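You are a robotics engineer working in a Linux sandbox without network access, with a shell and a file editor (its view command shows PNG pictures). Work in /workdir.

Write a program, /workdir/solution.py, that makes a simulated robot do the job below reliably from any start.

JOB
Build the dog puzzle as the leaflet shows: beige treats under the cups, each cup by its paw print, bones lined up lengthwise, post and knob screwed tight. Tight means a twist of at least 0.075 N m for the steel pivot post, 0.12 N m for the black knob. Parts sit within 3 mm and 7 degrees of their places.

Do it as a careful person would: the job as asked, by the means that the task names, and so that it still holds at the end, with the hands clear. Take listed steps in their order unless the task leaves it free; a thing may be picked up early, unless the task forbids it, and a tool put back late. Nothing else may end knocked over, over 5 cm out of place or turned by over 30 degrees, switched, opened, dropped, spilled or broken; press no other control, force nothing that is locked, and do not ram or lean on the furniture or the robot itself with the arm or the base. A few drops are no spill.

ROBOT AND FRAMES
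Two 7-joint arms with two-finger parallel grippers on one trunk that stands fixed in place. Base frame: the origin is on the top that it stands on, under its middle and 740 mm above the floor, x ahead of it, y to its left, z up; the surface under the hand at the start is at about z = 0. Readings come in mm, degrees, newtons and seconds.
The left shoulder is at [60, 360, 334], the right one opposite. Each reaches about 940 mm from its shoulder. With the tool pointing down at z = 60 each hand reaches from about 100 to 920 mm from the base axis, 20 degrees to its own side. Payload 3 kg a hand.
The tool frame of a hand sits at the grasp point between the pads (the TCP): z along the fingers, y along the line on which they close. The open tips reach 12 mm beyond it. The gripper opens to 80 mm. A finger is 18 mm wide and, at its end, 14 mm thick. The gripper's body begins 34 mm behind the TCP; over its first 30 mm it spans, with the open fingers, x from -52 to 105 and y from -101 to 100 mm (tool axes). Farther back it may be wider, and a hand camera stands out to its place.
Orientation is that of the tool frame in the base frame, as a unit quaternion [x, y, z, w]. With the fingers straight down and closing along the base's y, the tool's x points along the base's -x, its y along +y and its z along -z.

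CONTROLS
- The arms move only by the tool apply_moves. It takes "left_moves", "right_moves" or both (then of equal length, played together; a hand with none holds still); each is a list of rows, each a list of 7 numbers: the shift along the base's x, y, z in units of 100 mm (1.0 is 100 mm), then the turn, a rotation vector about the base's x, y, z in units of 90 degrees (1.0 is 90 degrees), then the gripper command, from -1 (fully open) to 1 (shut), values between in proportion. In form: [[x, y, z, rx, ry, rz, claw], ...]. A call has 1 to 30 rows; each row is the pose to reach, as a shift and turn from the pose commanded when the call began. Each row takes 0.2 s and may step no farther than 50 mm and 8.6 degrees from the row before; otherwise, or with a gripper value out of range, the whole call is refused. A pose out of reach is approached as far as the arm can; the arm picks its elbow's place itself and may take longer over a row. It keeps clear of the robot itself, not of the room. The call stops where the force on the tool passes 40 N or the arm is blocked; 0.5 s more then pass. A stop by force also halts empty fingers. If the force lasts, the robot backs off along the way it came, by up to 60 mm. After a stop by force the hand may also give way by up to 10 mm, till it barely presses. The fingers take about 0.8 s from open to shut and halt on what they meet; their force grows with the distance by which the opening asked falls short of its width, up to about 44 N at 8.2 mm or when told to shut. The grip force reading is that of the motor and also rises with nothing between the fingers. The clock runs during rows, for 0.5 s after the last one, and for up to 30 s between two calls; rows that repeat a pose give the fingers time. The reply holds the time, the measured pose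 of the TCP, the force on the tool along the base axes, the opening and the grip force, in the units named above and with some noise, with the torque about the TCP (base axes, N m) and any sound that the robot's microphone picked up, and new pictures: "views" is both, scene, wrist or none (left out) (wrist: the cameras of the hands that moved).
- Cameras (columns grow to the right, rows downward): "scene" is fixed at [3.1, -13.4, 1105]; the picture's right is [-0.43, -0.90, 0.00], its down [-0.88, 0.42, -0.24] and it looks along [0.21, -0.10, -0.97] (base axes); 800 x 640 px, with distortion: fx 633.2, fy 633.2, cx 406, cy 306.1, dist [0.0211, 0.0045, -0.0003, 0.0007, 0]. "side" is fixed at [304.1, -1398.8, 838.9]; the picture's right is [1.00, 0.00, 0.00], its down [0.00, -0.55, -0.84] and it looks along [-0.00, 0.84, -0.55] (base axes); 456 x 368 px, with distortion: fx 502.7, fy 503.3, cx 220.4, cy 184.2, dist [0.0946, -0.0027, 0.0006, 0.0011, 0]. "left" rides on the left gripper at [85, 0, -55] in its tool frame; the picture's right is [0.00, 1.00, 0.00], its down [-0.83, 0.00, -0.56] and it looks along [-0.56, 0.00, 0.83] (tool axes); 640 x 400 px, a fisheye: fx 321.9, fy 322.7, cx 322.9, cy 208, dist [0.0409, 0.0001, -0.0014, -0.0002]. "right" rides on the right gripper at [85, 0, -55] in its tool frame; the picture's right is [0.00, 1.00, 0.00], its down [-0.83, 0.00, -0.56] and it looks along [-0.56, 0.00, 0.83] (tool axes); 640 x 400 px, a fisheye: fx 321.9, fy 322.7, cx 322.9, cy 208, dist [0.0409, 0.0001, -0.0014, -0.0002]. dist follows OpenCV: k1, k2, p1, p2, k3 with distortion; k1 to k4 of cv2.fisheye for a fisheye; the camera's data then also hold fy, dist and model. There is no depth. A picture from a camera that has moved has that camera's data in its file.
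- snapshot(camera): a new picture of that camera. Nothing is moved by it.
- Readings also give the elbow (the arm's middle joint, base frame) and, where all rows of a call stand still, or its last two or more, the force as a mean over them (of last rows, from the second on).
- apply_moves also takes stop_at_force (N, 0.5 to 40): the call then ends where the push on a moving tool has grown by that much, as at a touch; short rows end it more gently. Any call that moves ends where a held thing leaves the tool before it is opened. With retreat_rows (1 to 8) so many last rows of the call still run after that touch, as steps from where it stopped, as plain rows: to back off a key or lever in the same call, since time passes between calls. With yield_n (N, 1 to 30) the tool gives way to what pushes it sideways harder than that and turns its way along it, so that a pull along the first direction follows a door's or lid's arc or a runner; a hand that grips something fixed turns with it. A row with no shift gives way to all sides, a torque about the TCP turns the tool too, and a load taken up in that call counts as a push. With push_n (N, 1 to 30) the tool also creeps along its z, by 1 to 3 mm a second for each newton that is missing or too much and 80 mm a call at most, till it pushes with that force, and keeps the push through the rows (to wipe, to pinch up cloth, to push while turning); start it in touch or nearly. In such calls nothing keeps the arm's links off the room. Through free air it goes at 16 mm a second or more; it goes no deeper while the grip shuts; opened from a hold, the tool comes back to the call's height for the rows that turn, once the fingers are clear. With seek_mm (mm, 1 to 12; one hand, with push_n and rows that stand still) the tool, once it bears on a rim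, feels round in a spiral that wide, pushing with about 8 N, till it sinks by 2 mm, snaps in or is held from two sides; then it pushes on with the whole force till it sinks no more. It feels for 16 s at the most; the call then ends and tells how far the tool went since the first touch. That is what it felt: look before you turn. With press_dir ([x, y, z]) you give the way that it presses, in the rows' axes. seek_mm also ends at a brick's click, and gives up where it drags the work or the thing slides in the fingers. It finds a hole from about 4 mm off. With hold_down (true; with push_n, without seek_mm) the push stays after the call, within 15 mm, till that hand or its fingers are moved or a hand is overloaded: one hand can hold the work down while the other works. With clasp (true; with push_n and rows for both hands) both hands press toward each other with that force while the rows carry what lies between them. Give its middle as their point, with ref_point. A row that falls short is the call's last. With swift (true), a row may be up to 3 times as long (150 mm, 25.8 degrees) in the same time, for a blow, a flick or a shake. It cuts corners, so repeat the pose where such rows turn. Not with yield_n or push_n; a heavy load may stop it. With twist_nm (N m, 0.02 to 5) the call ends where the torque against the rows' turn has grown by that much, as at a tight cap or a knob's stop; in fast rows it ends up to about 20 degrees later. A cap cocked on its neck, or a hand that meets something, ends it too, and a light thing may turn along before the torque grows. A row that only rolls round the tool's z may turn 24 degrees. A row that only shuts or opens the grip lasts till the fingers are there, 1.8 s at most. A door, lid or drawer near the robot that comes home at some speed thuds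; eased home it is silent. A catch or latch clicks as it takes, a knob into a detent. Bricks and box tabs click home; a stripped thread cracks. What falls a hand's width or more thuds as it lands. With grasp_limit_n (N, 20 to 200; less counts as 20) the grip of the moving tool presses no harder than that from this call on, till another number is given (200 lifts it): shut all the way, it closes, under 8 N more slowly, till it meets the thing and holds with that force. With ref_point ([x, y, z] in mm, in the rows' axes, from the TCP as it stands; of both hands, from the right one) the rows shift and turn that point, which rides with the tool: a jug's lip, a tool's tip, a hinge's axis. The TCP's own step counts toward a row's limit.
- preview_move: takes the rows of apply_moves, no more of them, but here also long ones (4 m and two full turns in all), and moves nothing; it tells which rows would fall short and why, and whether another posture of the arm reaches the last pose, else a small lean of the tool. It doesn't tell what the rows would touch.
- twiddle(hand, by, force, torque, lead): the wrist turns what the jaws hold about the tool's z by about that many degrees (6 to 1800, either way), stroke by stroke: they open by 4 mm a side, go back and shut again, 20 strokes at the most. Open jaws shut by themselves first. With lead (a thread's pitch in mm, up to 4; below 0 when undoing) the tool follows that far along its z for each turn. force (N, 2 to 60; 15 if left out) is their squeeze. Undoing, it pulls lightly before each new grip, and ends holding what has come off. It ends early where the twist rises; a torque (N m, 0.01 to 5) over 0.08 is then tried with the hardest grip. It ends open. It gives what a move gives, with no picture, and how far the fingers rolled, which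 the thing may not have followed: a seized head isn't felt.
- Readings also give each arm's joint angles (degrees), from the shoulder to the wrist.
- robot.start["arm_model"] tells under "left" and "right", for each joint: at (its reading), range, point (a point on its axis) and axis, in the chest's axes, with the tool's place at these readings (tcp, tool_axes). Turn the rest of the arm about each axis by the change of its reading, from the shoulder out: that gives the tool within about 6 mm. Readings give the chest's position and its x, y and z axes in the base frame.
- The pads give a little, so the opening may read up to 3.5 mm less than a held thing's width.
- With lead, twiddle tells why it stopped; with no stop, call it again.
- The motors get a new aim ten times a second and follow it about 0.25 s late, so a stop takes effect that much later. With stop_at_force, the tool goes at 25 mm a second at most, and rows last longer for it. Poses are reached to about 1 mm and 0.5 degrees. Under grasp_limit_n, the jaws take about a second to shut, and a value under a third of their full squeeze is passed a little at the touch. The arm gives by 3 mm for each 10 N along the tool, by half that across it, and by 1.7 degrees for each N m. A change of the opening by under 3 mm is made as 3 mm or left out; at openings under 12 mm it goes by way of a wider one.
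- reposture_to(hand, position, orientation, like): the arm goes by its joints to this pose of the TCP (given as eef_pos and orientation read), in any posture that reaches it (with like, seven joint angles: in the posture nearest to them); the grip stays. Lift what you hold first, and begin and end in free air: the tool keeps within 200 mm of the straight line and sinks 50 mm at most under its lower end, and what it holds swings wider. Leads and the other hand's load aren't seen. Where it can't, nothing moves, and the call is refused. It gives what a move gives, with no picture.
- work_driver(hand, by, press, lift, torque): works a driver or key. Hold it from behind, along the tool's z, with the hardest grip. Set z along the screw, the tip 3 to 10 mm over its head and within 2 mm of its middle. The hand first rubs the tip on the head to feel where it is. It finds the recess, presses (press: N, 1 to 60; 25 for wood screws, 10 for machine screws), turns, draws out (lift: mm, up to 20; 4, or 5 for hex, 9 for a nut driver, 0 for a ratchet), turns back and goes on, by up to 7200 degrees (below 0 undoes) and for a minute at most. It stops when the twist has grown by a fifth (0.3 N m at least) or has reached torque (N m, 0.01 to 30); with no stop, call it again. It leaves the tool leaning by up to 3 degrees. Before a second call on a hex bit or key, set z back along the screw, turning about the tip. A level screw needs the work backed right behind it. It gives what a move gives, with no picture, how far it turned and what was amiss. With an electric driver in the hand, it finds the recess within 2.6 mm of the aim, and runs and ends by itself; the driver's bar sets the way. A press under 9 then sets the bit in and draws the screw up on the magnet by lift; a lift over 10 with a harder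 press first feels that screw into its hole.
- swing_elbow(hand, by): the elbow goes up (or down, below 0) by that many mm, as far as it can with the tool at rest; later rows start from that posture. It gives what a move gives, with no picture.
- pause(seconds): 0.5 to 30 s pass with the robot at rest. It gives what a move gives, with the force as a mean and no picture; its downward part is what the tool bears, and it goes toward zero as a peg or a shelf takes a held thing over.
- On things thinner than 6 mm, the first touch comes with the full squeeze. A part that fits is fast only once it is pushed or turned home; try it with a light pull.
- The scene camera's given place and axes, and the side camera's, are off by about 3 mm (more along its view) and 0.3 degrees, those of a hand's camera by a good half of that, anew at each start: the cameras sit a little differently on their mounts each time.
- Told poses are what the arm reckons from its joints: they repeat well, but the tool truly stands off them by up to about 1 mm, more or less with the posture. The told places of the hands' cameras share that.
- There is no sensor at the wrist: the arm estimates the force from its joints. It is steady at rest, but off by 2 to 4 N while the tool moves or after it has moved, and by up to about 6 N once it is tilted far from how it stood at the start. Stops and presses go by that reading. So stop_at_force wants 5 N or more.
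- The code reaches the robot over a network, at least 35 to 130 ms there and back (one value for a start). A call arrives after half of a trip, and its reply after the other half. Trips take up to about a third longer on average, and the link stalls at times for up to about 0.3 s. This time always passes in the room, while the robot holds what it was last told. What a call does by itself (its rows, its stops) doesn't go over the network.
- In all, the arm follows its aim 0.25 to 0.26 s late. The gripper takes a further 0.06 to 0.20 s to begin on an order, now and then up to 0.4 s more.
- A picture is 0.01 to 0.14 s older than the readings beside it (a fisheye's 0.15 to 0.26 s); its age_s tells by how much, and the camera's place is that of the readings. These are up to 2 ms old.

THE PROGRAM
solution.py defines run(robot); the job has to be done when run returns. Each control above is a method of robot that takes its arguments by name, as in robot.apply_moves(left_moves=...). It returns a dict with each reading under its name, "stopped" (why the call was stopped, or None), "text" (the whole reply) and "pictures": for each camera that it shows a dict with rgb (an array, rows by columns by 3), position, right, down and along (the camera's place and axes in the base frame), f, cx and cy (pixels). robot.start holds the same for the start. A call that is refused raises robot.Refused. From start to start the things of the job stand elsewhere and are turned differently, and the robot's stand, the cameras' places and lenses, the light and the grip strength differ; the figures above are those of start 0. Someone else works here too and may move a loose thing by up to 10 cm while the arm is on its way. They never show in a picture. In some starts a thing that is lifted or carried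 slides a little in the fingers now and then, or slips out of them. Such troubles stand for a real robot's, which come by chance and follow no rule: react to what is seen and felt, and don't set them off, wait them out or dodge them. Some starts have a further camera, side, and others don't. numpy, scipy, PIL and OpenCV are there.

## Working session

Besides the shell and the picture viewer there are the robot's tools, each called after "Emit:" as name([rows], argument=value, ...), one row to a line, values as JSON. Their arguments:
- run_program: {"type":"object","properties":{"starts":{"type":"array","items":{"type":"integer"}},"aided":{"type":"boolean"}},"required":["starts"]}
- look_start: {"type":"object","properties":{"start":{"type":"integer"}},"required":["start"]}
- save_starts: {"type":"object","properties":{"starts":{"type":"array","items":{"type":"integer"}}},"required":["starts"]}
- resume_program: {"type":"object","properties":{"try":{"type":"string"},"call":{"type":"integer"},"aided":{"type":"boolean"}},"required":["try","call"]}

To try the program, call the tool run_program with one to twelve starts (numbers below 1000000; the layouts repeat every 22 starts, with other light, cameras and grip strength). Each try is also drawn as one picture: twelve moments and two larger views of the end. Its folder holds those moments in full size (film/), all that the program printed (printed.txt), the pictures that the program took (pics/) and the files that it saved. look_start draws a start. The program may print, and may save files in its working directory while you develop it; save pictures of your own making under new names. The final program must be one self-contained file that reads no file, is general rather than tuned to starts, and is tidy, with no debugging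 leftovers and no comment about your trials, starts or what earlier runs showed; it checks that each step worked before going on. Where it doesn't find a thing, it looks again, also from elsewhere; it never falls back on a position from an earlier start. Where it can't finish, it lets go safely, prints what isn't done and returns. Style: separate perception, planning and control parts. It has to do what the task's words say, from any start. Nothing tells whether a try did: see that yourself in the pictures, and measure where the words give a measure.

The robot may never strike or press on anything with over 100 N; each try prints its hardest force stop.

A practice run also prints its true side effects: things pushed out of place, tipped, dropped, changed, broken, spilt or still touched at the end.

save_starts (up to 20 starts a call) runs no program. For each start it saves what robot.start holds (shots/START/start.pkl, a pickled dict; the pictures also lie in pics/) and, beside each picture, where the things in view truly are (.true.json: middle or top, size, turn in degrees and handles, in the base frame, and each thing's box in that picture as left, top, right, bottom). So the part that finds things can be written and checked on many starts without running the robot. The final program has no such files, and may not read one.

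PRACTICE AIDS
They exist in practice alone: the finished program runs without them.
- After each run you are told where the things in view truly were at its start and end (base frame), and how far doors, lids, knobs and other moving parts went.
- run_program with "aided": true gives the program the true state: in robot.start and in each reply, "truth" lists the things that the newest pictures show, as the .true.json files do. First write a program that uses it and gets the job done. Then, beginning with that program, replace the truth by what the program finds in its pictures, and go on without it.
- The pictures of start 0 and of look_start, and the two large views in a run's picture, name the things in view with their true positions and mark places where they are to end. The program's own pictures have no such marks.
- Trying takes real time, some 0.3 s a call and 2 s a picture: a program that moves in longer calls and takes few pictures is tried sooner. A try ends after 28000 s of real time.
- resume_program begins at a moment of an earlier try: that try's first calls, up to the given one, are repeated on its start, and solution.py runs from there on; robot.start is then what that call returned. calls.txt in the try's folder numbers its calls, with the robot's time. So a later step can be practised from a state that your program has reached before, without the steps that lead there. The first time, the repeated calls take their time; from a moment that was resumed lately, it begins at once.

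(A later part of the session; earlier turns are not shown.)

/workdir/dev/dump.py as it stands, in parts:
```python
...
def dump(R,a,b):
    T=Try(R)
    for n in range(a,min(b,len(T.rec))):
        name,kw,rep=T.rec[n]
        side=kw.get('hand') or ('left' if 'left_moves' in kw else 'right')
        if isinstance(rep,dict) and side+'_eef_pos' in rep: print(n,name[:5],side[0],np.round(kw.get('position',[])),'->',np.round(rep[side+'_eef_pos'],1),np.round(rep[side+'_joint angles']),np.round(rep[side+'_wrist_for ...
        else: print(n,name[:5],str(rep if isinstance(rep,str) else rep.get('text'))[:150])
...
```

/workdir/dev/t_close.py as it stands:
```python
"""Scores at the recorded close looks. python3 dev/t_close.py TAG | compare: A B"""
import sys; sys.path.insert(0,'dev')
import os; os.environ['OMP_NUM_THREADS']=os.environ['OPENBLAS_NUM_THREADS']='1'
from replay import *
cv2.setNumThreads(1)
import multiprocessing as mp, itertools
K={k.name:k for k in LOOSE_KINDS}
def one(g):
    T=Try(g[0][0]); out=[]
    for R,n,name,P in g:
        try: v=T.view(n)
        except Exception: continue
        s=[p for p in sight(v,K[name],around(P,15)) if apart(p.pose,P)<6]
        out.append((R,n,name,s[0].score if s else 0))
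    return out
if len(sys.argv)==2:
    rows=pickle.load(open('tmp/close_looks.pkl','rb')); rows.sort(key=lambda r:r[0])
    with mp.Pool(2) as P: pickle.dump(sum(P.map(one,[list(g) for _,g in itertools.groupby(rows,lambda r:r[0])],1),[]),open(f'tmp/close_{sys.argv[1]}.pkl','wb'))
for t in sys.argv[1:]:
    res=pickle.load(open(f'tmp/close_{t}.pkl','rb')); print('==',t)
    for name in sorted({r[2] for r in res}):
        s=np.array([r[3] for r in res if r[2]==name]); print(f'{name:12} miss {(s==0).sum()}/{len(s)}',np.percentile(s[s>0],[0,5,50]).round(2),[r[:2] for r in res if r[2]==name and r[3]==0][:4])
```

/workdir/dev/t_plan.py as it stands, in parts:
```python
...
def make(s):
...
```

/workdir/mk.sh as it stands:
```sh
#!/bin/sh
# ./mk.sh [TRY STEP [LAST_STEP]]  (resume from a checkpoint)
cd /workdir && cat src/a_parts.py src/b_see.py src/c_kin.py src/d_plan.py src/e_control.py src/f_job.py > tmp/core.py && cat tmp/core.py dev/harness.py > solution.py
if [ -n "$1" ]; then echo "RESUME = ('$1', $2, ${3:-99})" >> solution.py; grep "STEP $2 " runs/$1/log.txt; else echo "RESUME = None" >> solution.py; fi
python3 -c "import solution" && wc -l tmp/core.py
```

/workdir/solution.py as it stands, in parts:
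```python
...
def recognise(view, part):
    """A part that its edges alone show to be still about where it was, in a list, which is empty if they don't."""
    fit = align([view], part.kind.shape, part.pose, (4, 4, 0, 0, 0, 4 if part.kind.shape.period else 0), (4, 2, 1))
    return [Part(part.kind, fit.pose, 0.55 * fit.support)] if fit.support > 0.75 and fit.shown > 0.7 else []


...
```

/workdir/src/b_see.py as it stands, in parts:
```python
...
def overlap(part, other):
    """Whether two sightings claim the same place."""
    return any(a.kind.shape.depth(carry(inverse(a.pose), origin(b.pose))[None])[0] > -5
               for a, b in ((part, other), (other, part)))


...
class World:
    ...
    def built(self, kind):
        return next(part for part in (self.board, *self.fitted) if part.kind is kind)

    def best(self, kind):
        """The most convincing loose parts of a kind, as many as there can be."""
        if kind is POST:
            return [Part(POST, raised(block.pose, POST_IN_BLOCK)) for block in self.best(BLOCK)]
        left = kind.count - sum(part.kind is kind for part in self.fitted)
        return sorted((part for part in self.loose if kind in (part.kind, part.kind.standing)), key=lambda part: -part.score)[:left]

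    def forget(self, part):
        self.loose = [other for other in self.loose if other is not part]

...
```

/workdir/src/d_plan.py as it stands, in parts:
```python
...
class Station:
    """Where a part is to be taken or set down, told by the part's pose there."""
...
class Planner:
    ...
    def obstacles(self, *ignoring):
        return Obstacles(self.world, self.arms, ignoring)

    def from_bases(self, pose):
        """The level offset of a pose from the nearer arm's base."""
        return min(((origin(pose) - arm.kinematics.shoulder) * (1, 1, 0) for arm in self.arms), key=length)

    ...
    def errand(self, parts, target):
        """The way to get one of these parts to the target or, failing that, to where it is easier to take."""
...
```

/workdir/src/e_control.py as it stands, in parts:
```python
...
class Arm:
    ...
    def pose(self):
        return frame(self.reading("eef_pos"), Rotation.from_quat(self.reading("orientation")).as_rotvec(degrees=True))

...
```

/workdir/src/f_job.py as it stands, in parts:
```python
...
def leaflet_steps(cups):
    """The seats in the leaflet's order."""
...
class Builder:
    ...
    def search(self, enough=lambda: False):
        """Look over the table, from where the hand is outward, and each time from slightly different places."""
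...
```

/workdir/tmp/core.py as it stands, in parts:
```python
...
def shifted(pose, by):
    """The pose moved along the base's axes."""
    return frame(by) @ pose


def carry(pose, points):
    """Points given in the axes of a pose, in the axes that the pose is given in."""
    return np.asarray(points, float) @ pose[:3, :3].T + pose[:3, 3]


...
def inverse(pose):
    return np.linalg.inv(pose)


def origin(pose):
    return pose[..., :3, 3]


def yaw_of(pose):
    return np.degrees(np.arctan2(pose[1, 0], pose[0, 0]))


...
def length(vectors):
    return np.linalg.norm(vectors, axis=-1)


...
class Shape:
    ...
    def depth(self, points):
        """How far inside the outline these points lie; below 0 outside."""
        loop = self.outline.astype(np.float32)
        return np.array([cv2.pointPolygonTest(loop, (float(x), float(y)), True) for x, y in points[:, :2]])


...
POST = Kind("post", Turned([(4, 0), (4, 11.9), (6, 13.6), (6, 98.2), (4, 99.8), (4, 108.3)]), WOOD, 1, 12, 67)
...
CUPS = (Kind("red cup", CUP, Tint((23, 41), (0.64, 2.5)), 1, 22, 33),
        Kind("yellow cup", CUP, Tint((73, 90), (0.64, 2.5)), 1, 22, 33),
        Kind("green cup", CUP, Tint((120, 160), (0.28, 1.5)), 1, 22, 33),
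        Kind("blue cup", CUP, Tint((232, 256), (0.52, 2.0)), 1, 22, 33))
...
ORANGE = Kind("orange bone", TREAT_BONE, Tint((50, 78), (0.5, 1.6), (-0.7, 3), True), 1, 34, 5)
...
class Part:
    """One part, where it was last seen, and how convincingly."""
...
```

Emit:
resume_program(try="051_start341", call=173, aided=true)

```text
start 341: the program ran to its end; ended at 447 s after 25 calls; force stops 0; side effects: none; picture: runs/052_start341/film.png
truly, at the start (base frame, mm): puzzle board middle [298.0, -208.0, 15.0], turned -91.0 degrees; beige dog treat middle [131.0, -45.0, 8.0], turned 70.0 degrees; red hiding cup middle [331.0, 187.0, 26.0], turned 28.0 degrees; beige dog treat middle [43.0, 71.0, 8.0], turned 13.0 degrees; blue hiding cup middle [222.0, 123.0, 26.0], turned 39.0 degrees; beige dog treat middle [169.0, 9.0, 8.0], turned -104.0 degrees; yellow hiding cup middle [438.0, -132.0, 26.0], turned -46.0 degrees; beige dog treat middle [222.0, 7.0, 8.0], turned -148.0 degrees; green hiding cup middle [519.0, 124.0, 26.0], turned -27.0 degrees; orange treat bone middle [189.0, -471.0, 11.0], turned 33.0 degrees; brown dog treat middle [432.0, -61.0, 8.0], turned -31.0 degrees; brown dog treat middle [475.0, 38.0, 8.0], turned 127.0 degrees; teal treat bone middle [314.0, -533.0, 11.0], turned -95.0 degrees; brown dog treat middle [327.0, 52.0, 8.0], turned -77.0 degrees; brown dog treat middle [366.0, 108.0, 8.0], turned -92.0 degrees; white cover bone middle [441.0, -531.0, 8.0], turned -77.0 degrees
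truly, at the end (base frame, mm): puzzle board middle [296.0, -206.0, 15.0], turned -91.0 degrees; beige dog treat middle [252.0, -328.0, 22.0], turned 100.0 degrees; red hiding cup middle [256.0, -83.0, 49.0], turned 54.0 degrees; blue hiding cup middle [340.0, -84.0, 49.0], turned 28.0 degrees; beige dog treat middle [341.0, -85.0, 22.0], turned -58.0 degrees; yellow hiding cup middle [254.0, -328.0, 49.0], turned -97.0 degrees; beige dog treat middle [255.0, -84.0, 22.0], turned -132.0 degrees; green hiding cup middle [337.0, -329.0, 49.0], turned -13.0 degrees; orange treat bone middle [189.0, -471.0, 11.0], turned 33.0 degrees; brown dog treat middle [432.0, -61.0, 8.0], turned -31.0 degrees; brown dog treat middle [475.0, 38.0, 8.0], turned 127.0 degrees; teal treat bone middle [314.0, -533.0, 11.0], turned -95.0 degrees; brown dog treat middle [327.0, 52.0, 8.0], turned -77.0 degrees; brown dog treat middle [366.0, 108.0, 8.0], turned -92.0 degrees; white cover bone middle [441.0, -531.0, 8.0], turned -77.0 degrees; grey spacer middle [296.0, -206.0, 38.0], turned -137.0 degrees
```

```bash
cd /workdir && cut -c1-160 runs/052_start341/log.txt | head -20; ./mk.sh 051_start342 3 3
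```

```text
#173 t0 calib left [1.5 1.7 -2.1 0.2 0.3 0.1]
#173 t0 calib right [-0.8 1.9 1.3 -0.2 0.1 0.1]
#173 t0 STEP 9 spacer
#175 t397 search [297.0 -207.5] True
#175 t397 plan spacer [139.0 -233.6 0.0] left 11.61 -105.00 Grip(width=32, pitch=24, offset=0.0, side=0.0, skew=0.0, tip=0.0) [29.1 42.6 45.2 123.3 -68.1 13.2 2
#178 t411 seen [138.6 -235.4 0.0] 0.53 1.81 False
#180 t417 bottom [138.9 -234.6 1.1] 0.87 1.00 [7.9 -0.3 14.7]
#181 t419 grip 30.40 23.80
#187 t426 held [0.1 0.1 0.2] [0.0 0.3 0.0] 0.84 0.75 30.40
#187 t426 base board [0.2 -0.5 0.5] 0.03 1.00 0.39
#190 t430 lower True 36.69 [-0.2 -0.0 36.7] [-1.1 -0.2 -0.2]
#191 t438    stopped: stopped in row 3 (left hand): it sank and bears again, or is held from two sides; the commanded pose is now the measured one
#191 t438 seek [-1.5 1.6 -5.1]
#192 t439 lower False -0.91 [-1.6 1.5 -0.9] [-0.7 1.1 -1.5]
#195 t443 base board [-1.1 1.5 0.5] 0.07 0.99 0.38
#195 t443 rest spacer [0.5 -0.2 -0.6] 0.00 0.65 1.00
#198 t447 END real 72.97 cpu 10.14
#76 t163 STEP 3 beige treat
2146 tmp/core.py
```

Emit:
resume_program(try="051_start342", call=76, aided=true)

```text
start 342: the program ran to its end; ended at 481 s after 127 calls; force stops 0; side effects: none; picture: runs/053_start342/film.png
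truly, at the start (base frame, mm): puzzle board middle [305.0, 190.0, 15.0], turned -90.0 degrees; beige dog treat middle [177.0, 327.0, 8.0], turned -55.0 degrees; red hiding cup middle [348.0, 604.0, 26.0], turned 112.0 degrees; beige dog treat middle [195.0, 508.0, 8.0], turned -141.0 degrees; blue hiding cup middle [231.0, 593.0, 26.0], turned 146.0 degrees; beige dog treat middle [282.0, 460.0, 8.0], turned -82.0 degrees; yellow hiding cup middle [472.0, 282.0, 26.0], turned -12.0 degrees; beige dog treat middle [224.0, 425.0, 8.0], turned -110.0 degrees; green hiding cup middle [473.0, 597.0, 26.0], turned -95.0 degrees; orange treat bone middle [157.0, -70.0, 11.0], turned -21.0 degrees; brown dog treat middle [416.0, 398.0, 8.0], turned 157.0 degrees; brown dog treat middle [344.0, 521.0, 8.0], turned 135.0 degrees; teal treat bone middle [288.0, -92.0, 11.0], turned -90.0 degrees; brown dog treat middle [581.0, 287.0, 8.0], turned 101.0 degrees; brown dog treat middle [473.0, 397.0, 8.0], turned -77.0 degrees; white cover bone middle [455.0, -164.0, 8.0], turned 81.0 degrees
truly, at the end (base frame, mm): puzzle board middle [307.0, 190.0, 15.0], turned -91.0 degrees; beige dog treat middle [347.0, 67.0, 22.0], turned -68.0 degrees; red hiding cup middle [348.0, 604.0, 26.0], turned 112.0 degrees; beige dog treat middle [351.0, 310.0, 22.0], turned -127.0 degrees; blue hiding cup middle [231.0, 593.0, 26.0], turned 146.0 degrees; beige dog treat middle [266.0, 312.0, 22.0], turned 53.0 degrees; yellow hiding cup middle [478.0, 271.0, 26.0], turned -20.0 degrees; beige dog treat middle [263.0, 68.0, 22.0], turned -50.0 degrees; green hiding cup middle [473.0, 597.0, 26.0], turned -95.0 degrees; orange treat bone middle [157.0, -70.0, 11.0], turned -21.0 degrees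; brown dog treat middle [416.0, 398.0, 8.0], turned 157.0 degrees; brown dog treat middle [344.0, 521.0, 8.0], turned 135.0 degrees; teal treat bone middle [288.0, -92.0, 11.0], turned -90.0 degrees; brown dog treat middle [581.0, 287.0, 8.0], turned 101.0 degrees; brown dog treat middle [473.0, 397.0, 8.0], turned -77.0 degrees; white cover bone middle [455.0, -164.0, 8.0], turned 81.0 degrees
the part slipped out of the fingers
no arm can take the beige treat where it lies
the cup can't get over the beige treat from here
```

```bash
cd /workdir && cat dev/t_plan.py; cat > /tmp/a.py <<'E'
import sys; sys.path.insert(0,'/workdir/dev')
import glob,re,os,numpy as np
seen=set(); n=0
for d in sorted(glob.glob('runs/0[3-5]*_start*')):
    try: L=open(d+'/log.txt').read().split('\n')
    except Exception: continue
    st=d.split('start')[1]
    if not any('STEP 18' in l for l in L) or not any('STEP 0' in l for l in L) or st in seen: continue
    seen.add(st); last={}
    prev=None
    for l in L:
        if 'STEP' in l or 'SLIP' in l or 'rake' in l: prev=None
        m=re.search(r' plan (.*?) \[([^\]]*)\] .*\) \[.*\] \S+ (.*)',l)
        if m:
            p=np.array(m[2].split(),float)[:2]
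            if prev and prev[0]==m[1] and prev[2]=='direct' and 15<np.linalg.norm(p-prev[1])<115:
                b=min(np.linalg.norm(p-(60,360)),np.linalg.norm(p-(60,-360))); b0=min(np.linalg.norm(prev[1]-(60,360)),np.linalg.norm(prev[1]-(60,-360)))
                print(st,m[1],prev[1].round(),p.round(),round(np.linalg.norm(p-prev[1])),'base',round(b0),round(b))
            prev=(m[1],p,m[3])
print(len(seen))
E
python3 /tmp/a.py
```

```text
"""Offline planning over the 22 layouts, from the true places (the untold parts are found in the scene picture or guessed)."""
import sys; sys.path.insert(0,'dev')
from replay import *
import json,time
KN={k.name.split()[0]:k for k in (BEIGE,BROWN,*CUPS,ORANGE,TEAL,WHITE)}
def layout(s):
    T={}
    for f in glob.glob(f'shots/{s}/pics/*.true.json'):
        for t in json.load(open(f))['things']: T[(t['name'],tuple(t['centre']))]=t
    parts=[]
    for (n,c),t in T.items():
        if 'board' in n: b=upright((c[0],c[1],0),t['yaw'])
        else: parts.append(Part(KN[n.split()[0]],upright((c[0],c[1],0),t['yaw'])))
    return b,parts
def make(s):
    st=pickle.load(open(f'shots/{s}/start.pkl','rb'))
    class Rb: start=st; Refused=KeyError
    B=Builder(Rb); b,parts=layout(s); by=b[1,3]
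    foot=np.array([(533,y) for y in np.arange(by-535,by-95,10)]); leaf=np.vstack([lifted(foot+(z*.53,0),z) for z in np.arange(0,275,15)])
    B.world=W=World(b,np.array([(-FAR,by-650),(770,max(448,by+660))]),leaf)
    v=B.body.view(st["pictures"]["scene"]); v.cast=v.find_cast(); W.observe(v)
    extra=[p for k in (BLOCK,SPACER,COLLAR,KNOB) for p in W.best(k) if not any(overlap(p,q) for q in parts)]
    W.loose=parts+extra
    r=dict(st)
    for a in B.arms:
        a.aim=PARKED[a.side]; r[a.side+'_joint angles']=a.parked_posture
    B.body.readings=r; B.planner=Planner(W,B.arms)
    return B
if __name__=='__main__':
  for s in map(int,sys.argv[1:]):
    B=make(s); W=B.world; b=W.board; out=[]; t0=time.time()
    seats=leaflet_steps((CUPS[0],CUPS[3],CUPS[1],CUPS[2]))
    for seat in seats:
        k=seat.kind; nm=k.name[:3]
        if not W.best(k): out.append(nm+':unseen')
        for it in range(3):
            if not W.best(k): break
            tg=Station(k,seat.pose(seat.release,W.built(seat.base).pose),4.0)
            try: e=B.planner.errand(W.best(k),tg)
            except Setback as e: out.append(f'{nm}:FAIL{origin(W.best(k)[0].pose)[:2].round()}'); break
            staged=e.station is not tg; tr=e.transfer
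            fl=lambda st:('F' if abs(st.posture[4])>110 else '')+('s%d'%abs(st.posture[2]) if abs(st.posture[2])>25 else '')+('e%d'%st.posture[3] if st.posture[3]>163 else '')
            if tr.cost>20 or staged: out.append(f"{nm}:{tr.arm.side[0]}{tr.grip.pitch}{'o%d'%tr.grip.offset if tr.grip.offset else ''}{'W' if tr.grip.side else ''}{'K' if tr.grip.skew else ''}{fl(tr.pick)}/{fl(tr.place)}c{tr.cost:.0f}"+(f'->{origin(e.station.pose)[:2].round()}' if staged else '')+(f'RAKE {e.part.kind.name} h{heading(tr.place.tool):.0f} t{tilt_of(e.path[0]):.0f} {origin(e.path[-1])[:2].round()}' if e.quarry else ''))
            if e.quarry: e.quarry.pose=upright((origin(e.path[-1])-8*unit(origin(e.path[-1])-origin(e.path[-2])))*(1,1,0)); continue
            W.forget(e.part); W.post_in_block&=k is not POST
            if not staged: break
            W.loose.append(Part(k,e.station.pose))
        W.fitted.append(Part(k,seat.pose(seat.rest,W.built(seat.base).pose)))
    print(s,origin(b.pose)[:2],f'{time.time()-t0:.0f}s',*out,flush=True)
124 orange bone [440.  82.] [427. 133.] 53 base 471 431
126 green cup [414. 282.] [364. 360.] 93 base 363 304
130 blue cup [344. 353.] [328. 448.] 96 base 284 282
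138 teal bone [ 286. -523.] [ 239. -486.] 60 base 279 219
141 white bone [ 432. -178.] [ 493. -119.] 84 base 414 495
150 knob [499. -86.] [424. -92.] 75 base 517 452
192 yellow cup [ 454. -153.] [ 545. -161.] 91 base 444 524
195 orange bone [496. 136.] [434. 174.] 72 base 490 418
264 green cup [637.  49.] [660. 117.] 72 base 656 647
313 red cup [320. 203.] [356. 272.] 77 base 304 308
314 teal bone [ 288. -523.] [ 214. -525.] 74 base 280 226
316 green cup [598. 137.] [507. 161.] 94 base 583 489
327 yellow cup [ 489. -174.] [ 557. -226.] 85 base 468 515
336 white bone [ 451. -482.] [ 379. -486.] 72 base 410 343
342 green cup [473. 595.] [415. 631.] 68 base 475 446
349 red cup [330. 240.] [281. 172.] 84 base 296 290
64
```

```bash
cd /workdir && ./mk.sh && cat > dev/t_moved.py <<'E'
"""Offline: can a part still be taken after it was moved by 5-10 cm?"""
import sys; sys.path.insert(0,'dev')
import os; os.environ['OMP_NUM_THREADS']=os.environ['OPENBLAS_NUM_THREADS']='1'
from t_plan import *
import multiprocessing as mp
cv2.setNumThreads(1)
def one(s):
    rng=np.random.default_rng(s); B=make(s); W=B.world; out=[]
    for seat in leaflet_steps((CUPS[0],CUPS[3],CUPS[1],CUPS[2])):
        k=seat.kind
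        if W.best(k) and k is not POST:
            part=W.best(k)[0]
            if k.count>1: part=max(W.best(k),key=lambda p:length(B.planner.from_bases(p.pose)))
            home=part.pose; near=length(B.planner.from_bases(home))<330
            done=0
            for tr in range(60):
                if done>=(4 if k is ORANGE else 2 if near else 1) or k.count>1: break
                a=rng.uniform(0,2*np.pi); d=rng.uniform(50,100); part.pose=shifted(home,(d*np.cos(a),d*np.sin(a),0))
                low=B.planner.obstacles(part).points; low=low[low[:,2]<k.shape.height+5]
                loc=carry(inverse(part.pose),low[length(low[:,:2]-origin(part.pose)[:2])<k.shape.radius+15])
                if len(loc) and k.shape.depth(loc).max()>-4 or overlap(part,W.board) or origin(part.pose)[0]<30: continue
                done+=1; tg=Station(k,seat.pose(seat.release,W.built(seat.base).pose),4.0); t0=time.time()
                try: e=B.planner.errand([part],tg); res='ok' if e.station is tg else 'staged'; c=e.transfer.cost
                except Setback: res='FAIL'; c=0
                out.append((s,k.name,origin(home)[:2].round(),origin(part.pose)[:2].round(),round(yaw_of(part.pose)),res,round(c),round(time.time()-t0)))
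                if res=='FAIL': print(out[-1],flush=True)
            part.pose=home; W.forget(part)
        W.post_in_block&=k is not POST
        W.fitted.append(Part(k,seat.pose(seat.rest,W.built(seat.base).pose)))
    return out
if __name__=='__main__':
    with mp.Pool(2) as P: res=sum(P.map(one,range(22),1),[])
    pickle.dump(res,open('tmp/moved.pkl','wb'))
    for k in sorted({r[1] for r in res}):
        R=[r for r in res if r[1]==k]; print(k,len(R),'fail',sum(r[5]=='FAIL' for r in R),'staged',sum(r[5]=='staged' for r in R),'awkward',sum(r[6]>100 for r in R))
E
time python3 dev/t_moved.py
```

```text
2146 tmp/core.py
(1, 'orange bone', array([ 150., -521.]), array([ 168., -461.]), 31, 'FAIL', 0, 1)
(0, 'collar', array([ 156., -248.]), array([ 219., -276.]), 0, 'FAIL', 0, 25)
(2, 'knob', array([ 519., -442.]), array([ 582., -493.]), 0, 'FAIL', 0, 8)
(9, 'orange bone', array([ 122., -106.]), array([ 88., -28.]), -98, 'FAIL', 0, 15)
(11, 'spacer', array([ 142., -235.]), array([ 174., -306.]), 0, 'FAIL', 0, 19)
(11, 'orange bone', array([ 189., -471.]), array([ 127., -458.]), 33, 'FAIL', 0, 1)
(15, 'spacer', array([ 219., -340.]), array([ 124., -361.]), 0, 'FAIL', 0, 17)
(15, 'knob', array([719., 590.]), array([632., 636.]), 0, 'FAIL', 0, 4)
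(18, 'orange bone', array([ 178., -170.]), array([ 120., -228.]), -25, 'FAIL', 0, 1)
(18, 'knob', array([508., -87.]), array([ 599., -122.]), 0, 'FAIL', 0, 9)
(20, 'orange bone', array([ 179., -256.]), array([ 100., -240.]), 164, 'FAIL', 0, 1)
(20, 'orange bone', array([ 179., -256.]), array([ 115., -243.]), 164, 'FAIL', 0, 1)
(20, 'orange bone', array([ 179., -256.]), array([ 105., -222.]), 164, 'FAIL', 0, 1)
(21, 'orange bone', array([ 132., -530.]), array([  55., -500.]), 5, 'FAIL', 0, 1)
(21, 'orange bone', array([ 132., -530.]), array([  78., -505.]), 5, 'FAIL', 0, 1)
blue cup 44 fail 0 staged 0 awkward 0
collar 22 fail 1 staged 0 awkward 0
green cup 23 fail 0 staged 0 awkward 0
knob 20 fail 3 staged 0 awkward 0
orange bone 88 fail 9 staged 25 awkward 2
red cup 33 fail 0 staged 0 awkward 0
spacer 26 fail 2 staged 0 awkward 0
teal bone 39 fail 0 staged 3 awkward 0
white bone 22 fail 0 staged 3 awkward 1
yellow cup 22 fail 0 staged 0 awkward 0
real	4m36.652s
user	8m56.395s
sys	0m4.275s
```

```bash
cd /workdir && ./mk.sh && cat > /tmp/a.py <<'E'
import glob,re,collections
seen={}; 
for d in sorted(glob.glob('runs/0[3-5]*_start*')):
    try: L=open(d+'/log.txt').read().split('\n')
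    except Exception: continue
    step=None
    for l in L:
        m=re.search(r'STEP (\d+) (.*)',l)
        if m: step=m[2]
        m=re.search(r'SLIP (\w+) \w+ \[([^\]]*)\]',l)
        if m: seen[(d.split('start')[1],step)]=(m[1][:5],round(float(m[2].split()[2])))
c=collections.defaultdict(list)
for (st,step),v in seen.items(): c[step].append(f'{st}:{v[0][0]}{v[1]}')
for k,v in c.items(): print(k,len(v),*v)
E
python3 /tmp/a.py
```

```text
2146 tmp/core.py
knob 3 116:a92 117:a46 138:r91
green cup 3 128:r129 143:r123 197:a120
blue cup 3 131:a120 196:a120 350:a120
orange bone 5 131:a58 187:a50 190:a53 276:a55 318:a92
red cup 3 197:a121 334:a121 346:r133
white bone 2 197:r142 349:a48
beige treat 2 276:r122 342:a77
spacer 2 310:a52 342:a90
teal bone 2 314:r105 342:a49
yellow cup 2 331:r156 350:a120
collar 1 336:a45
```

```bash
cd /workdir
./mk.sh && tail -1 solution.py
```

```text
2146 tmp/core.py
RESUME = None
```

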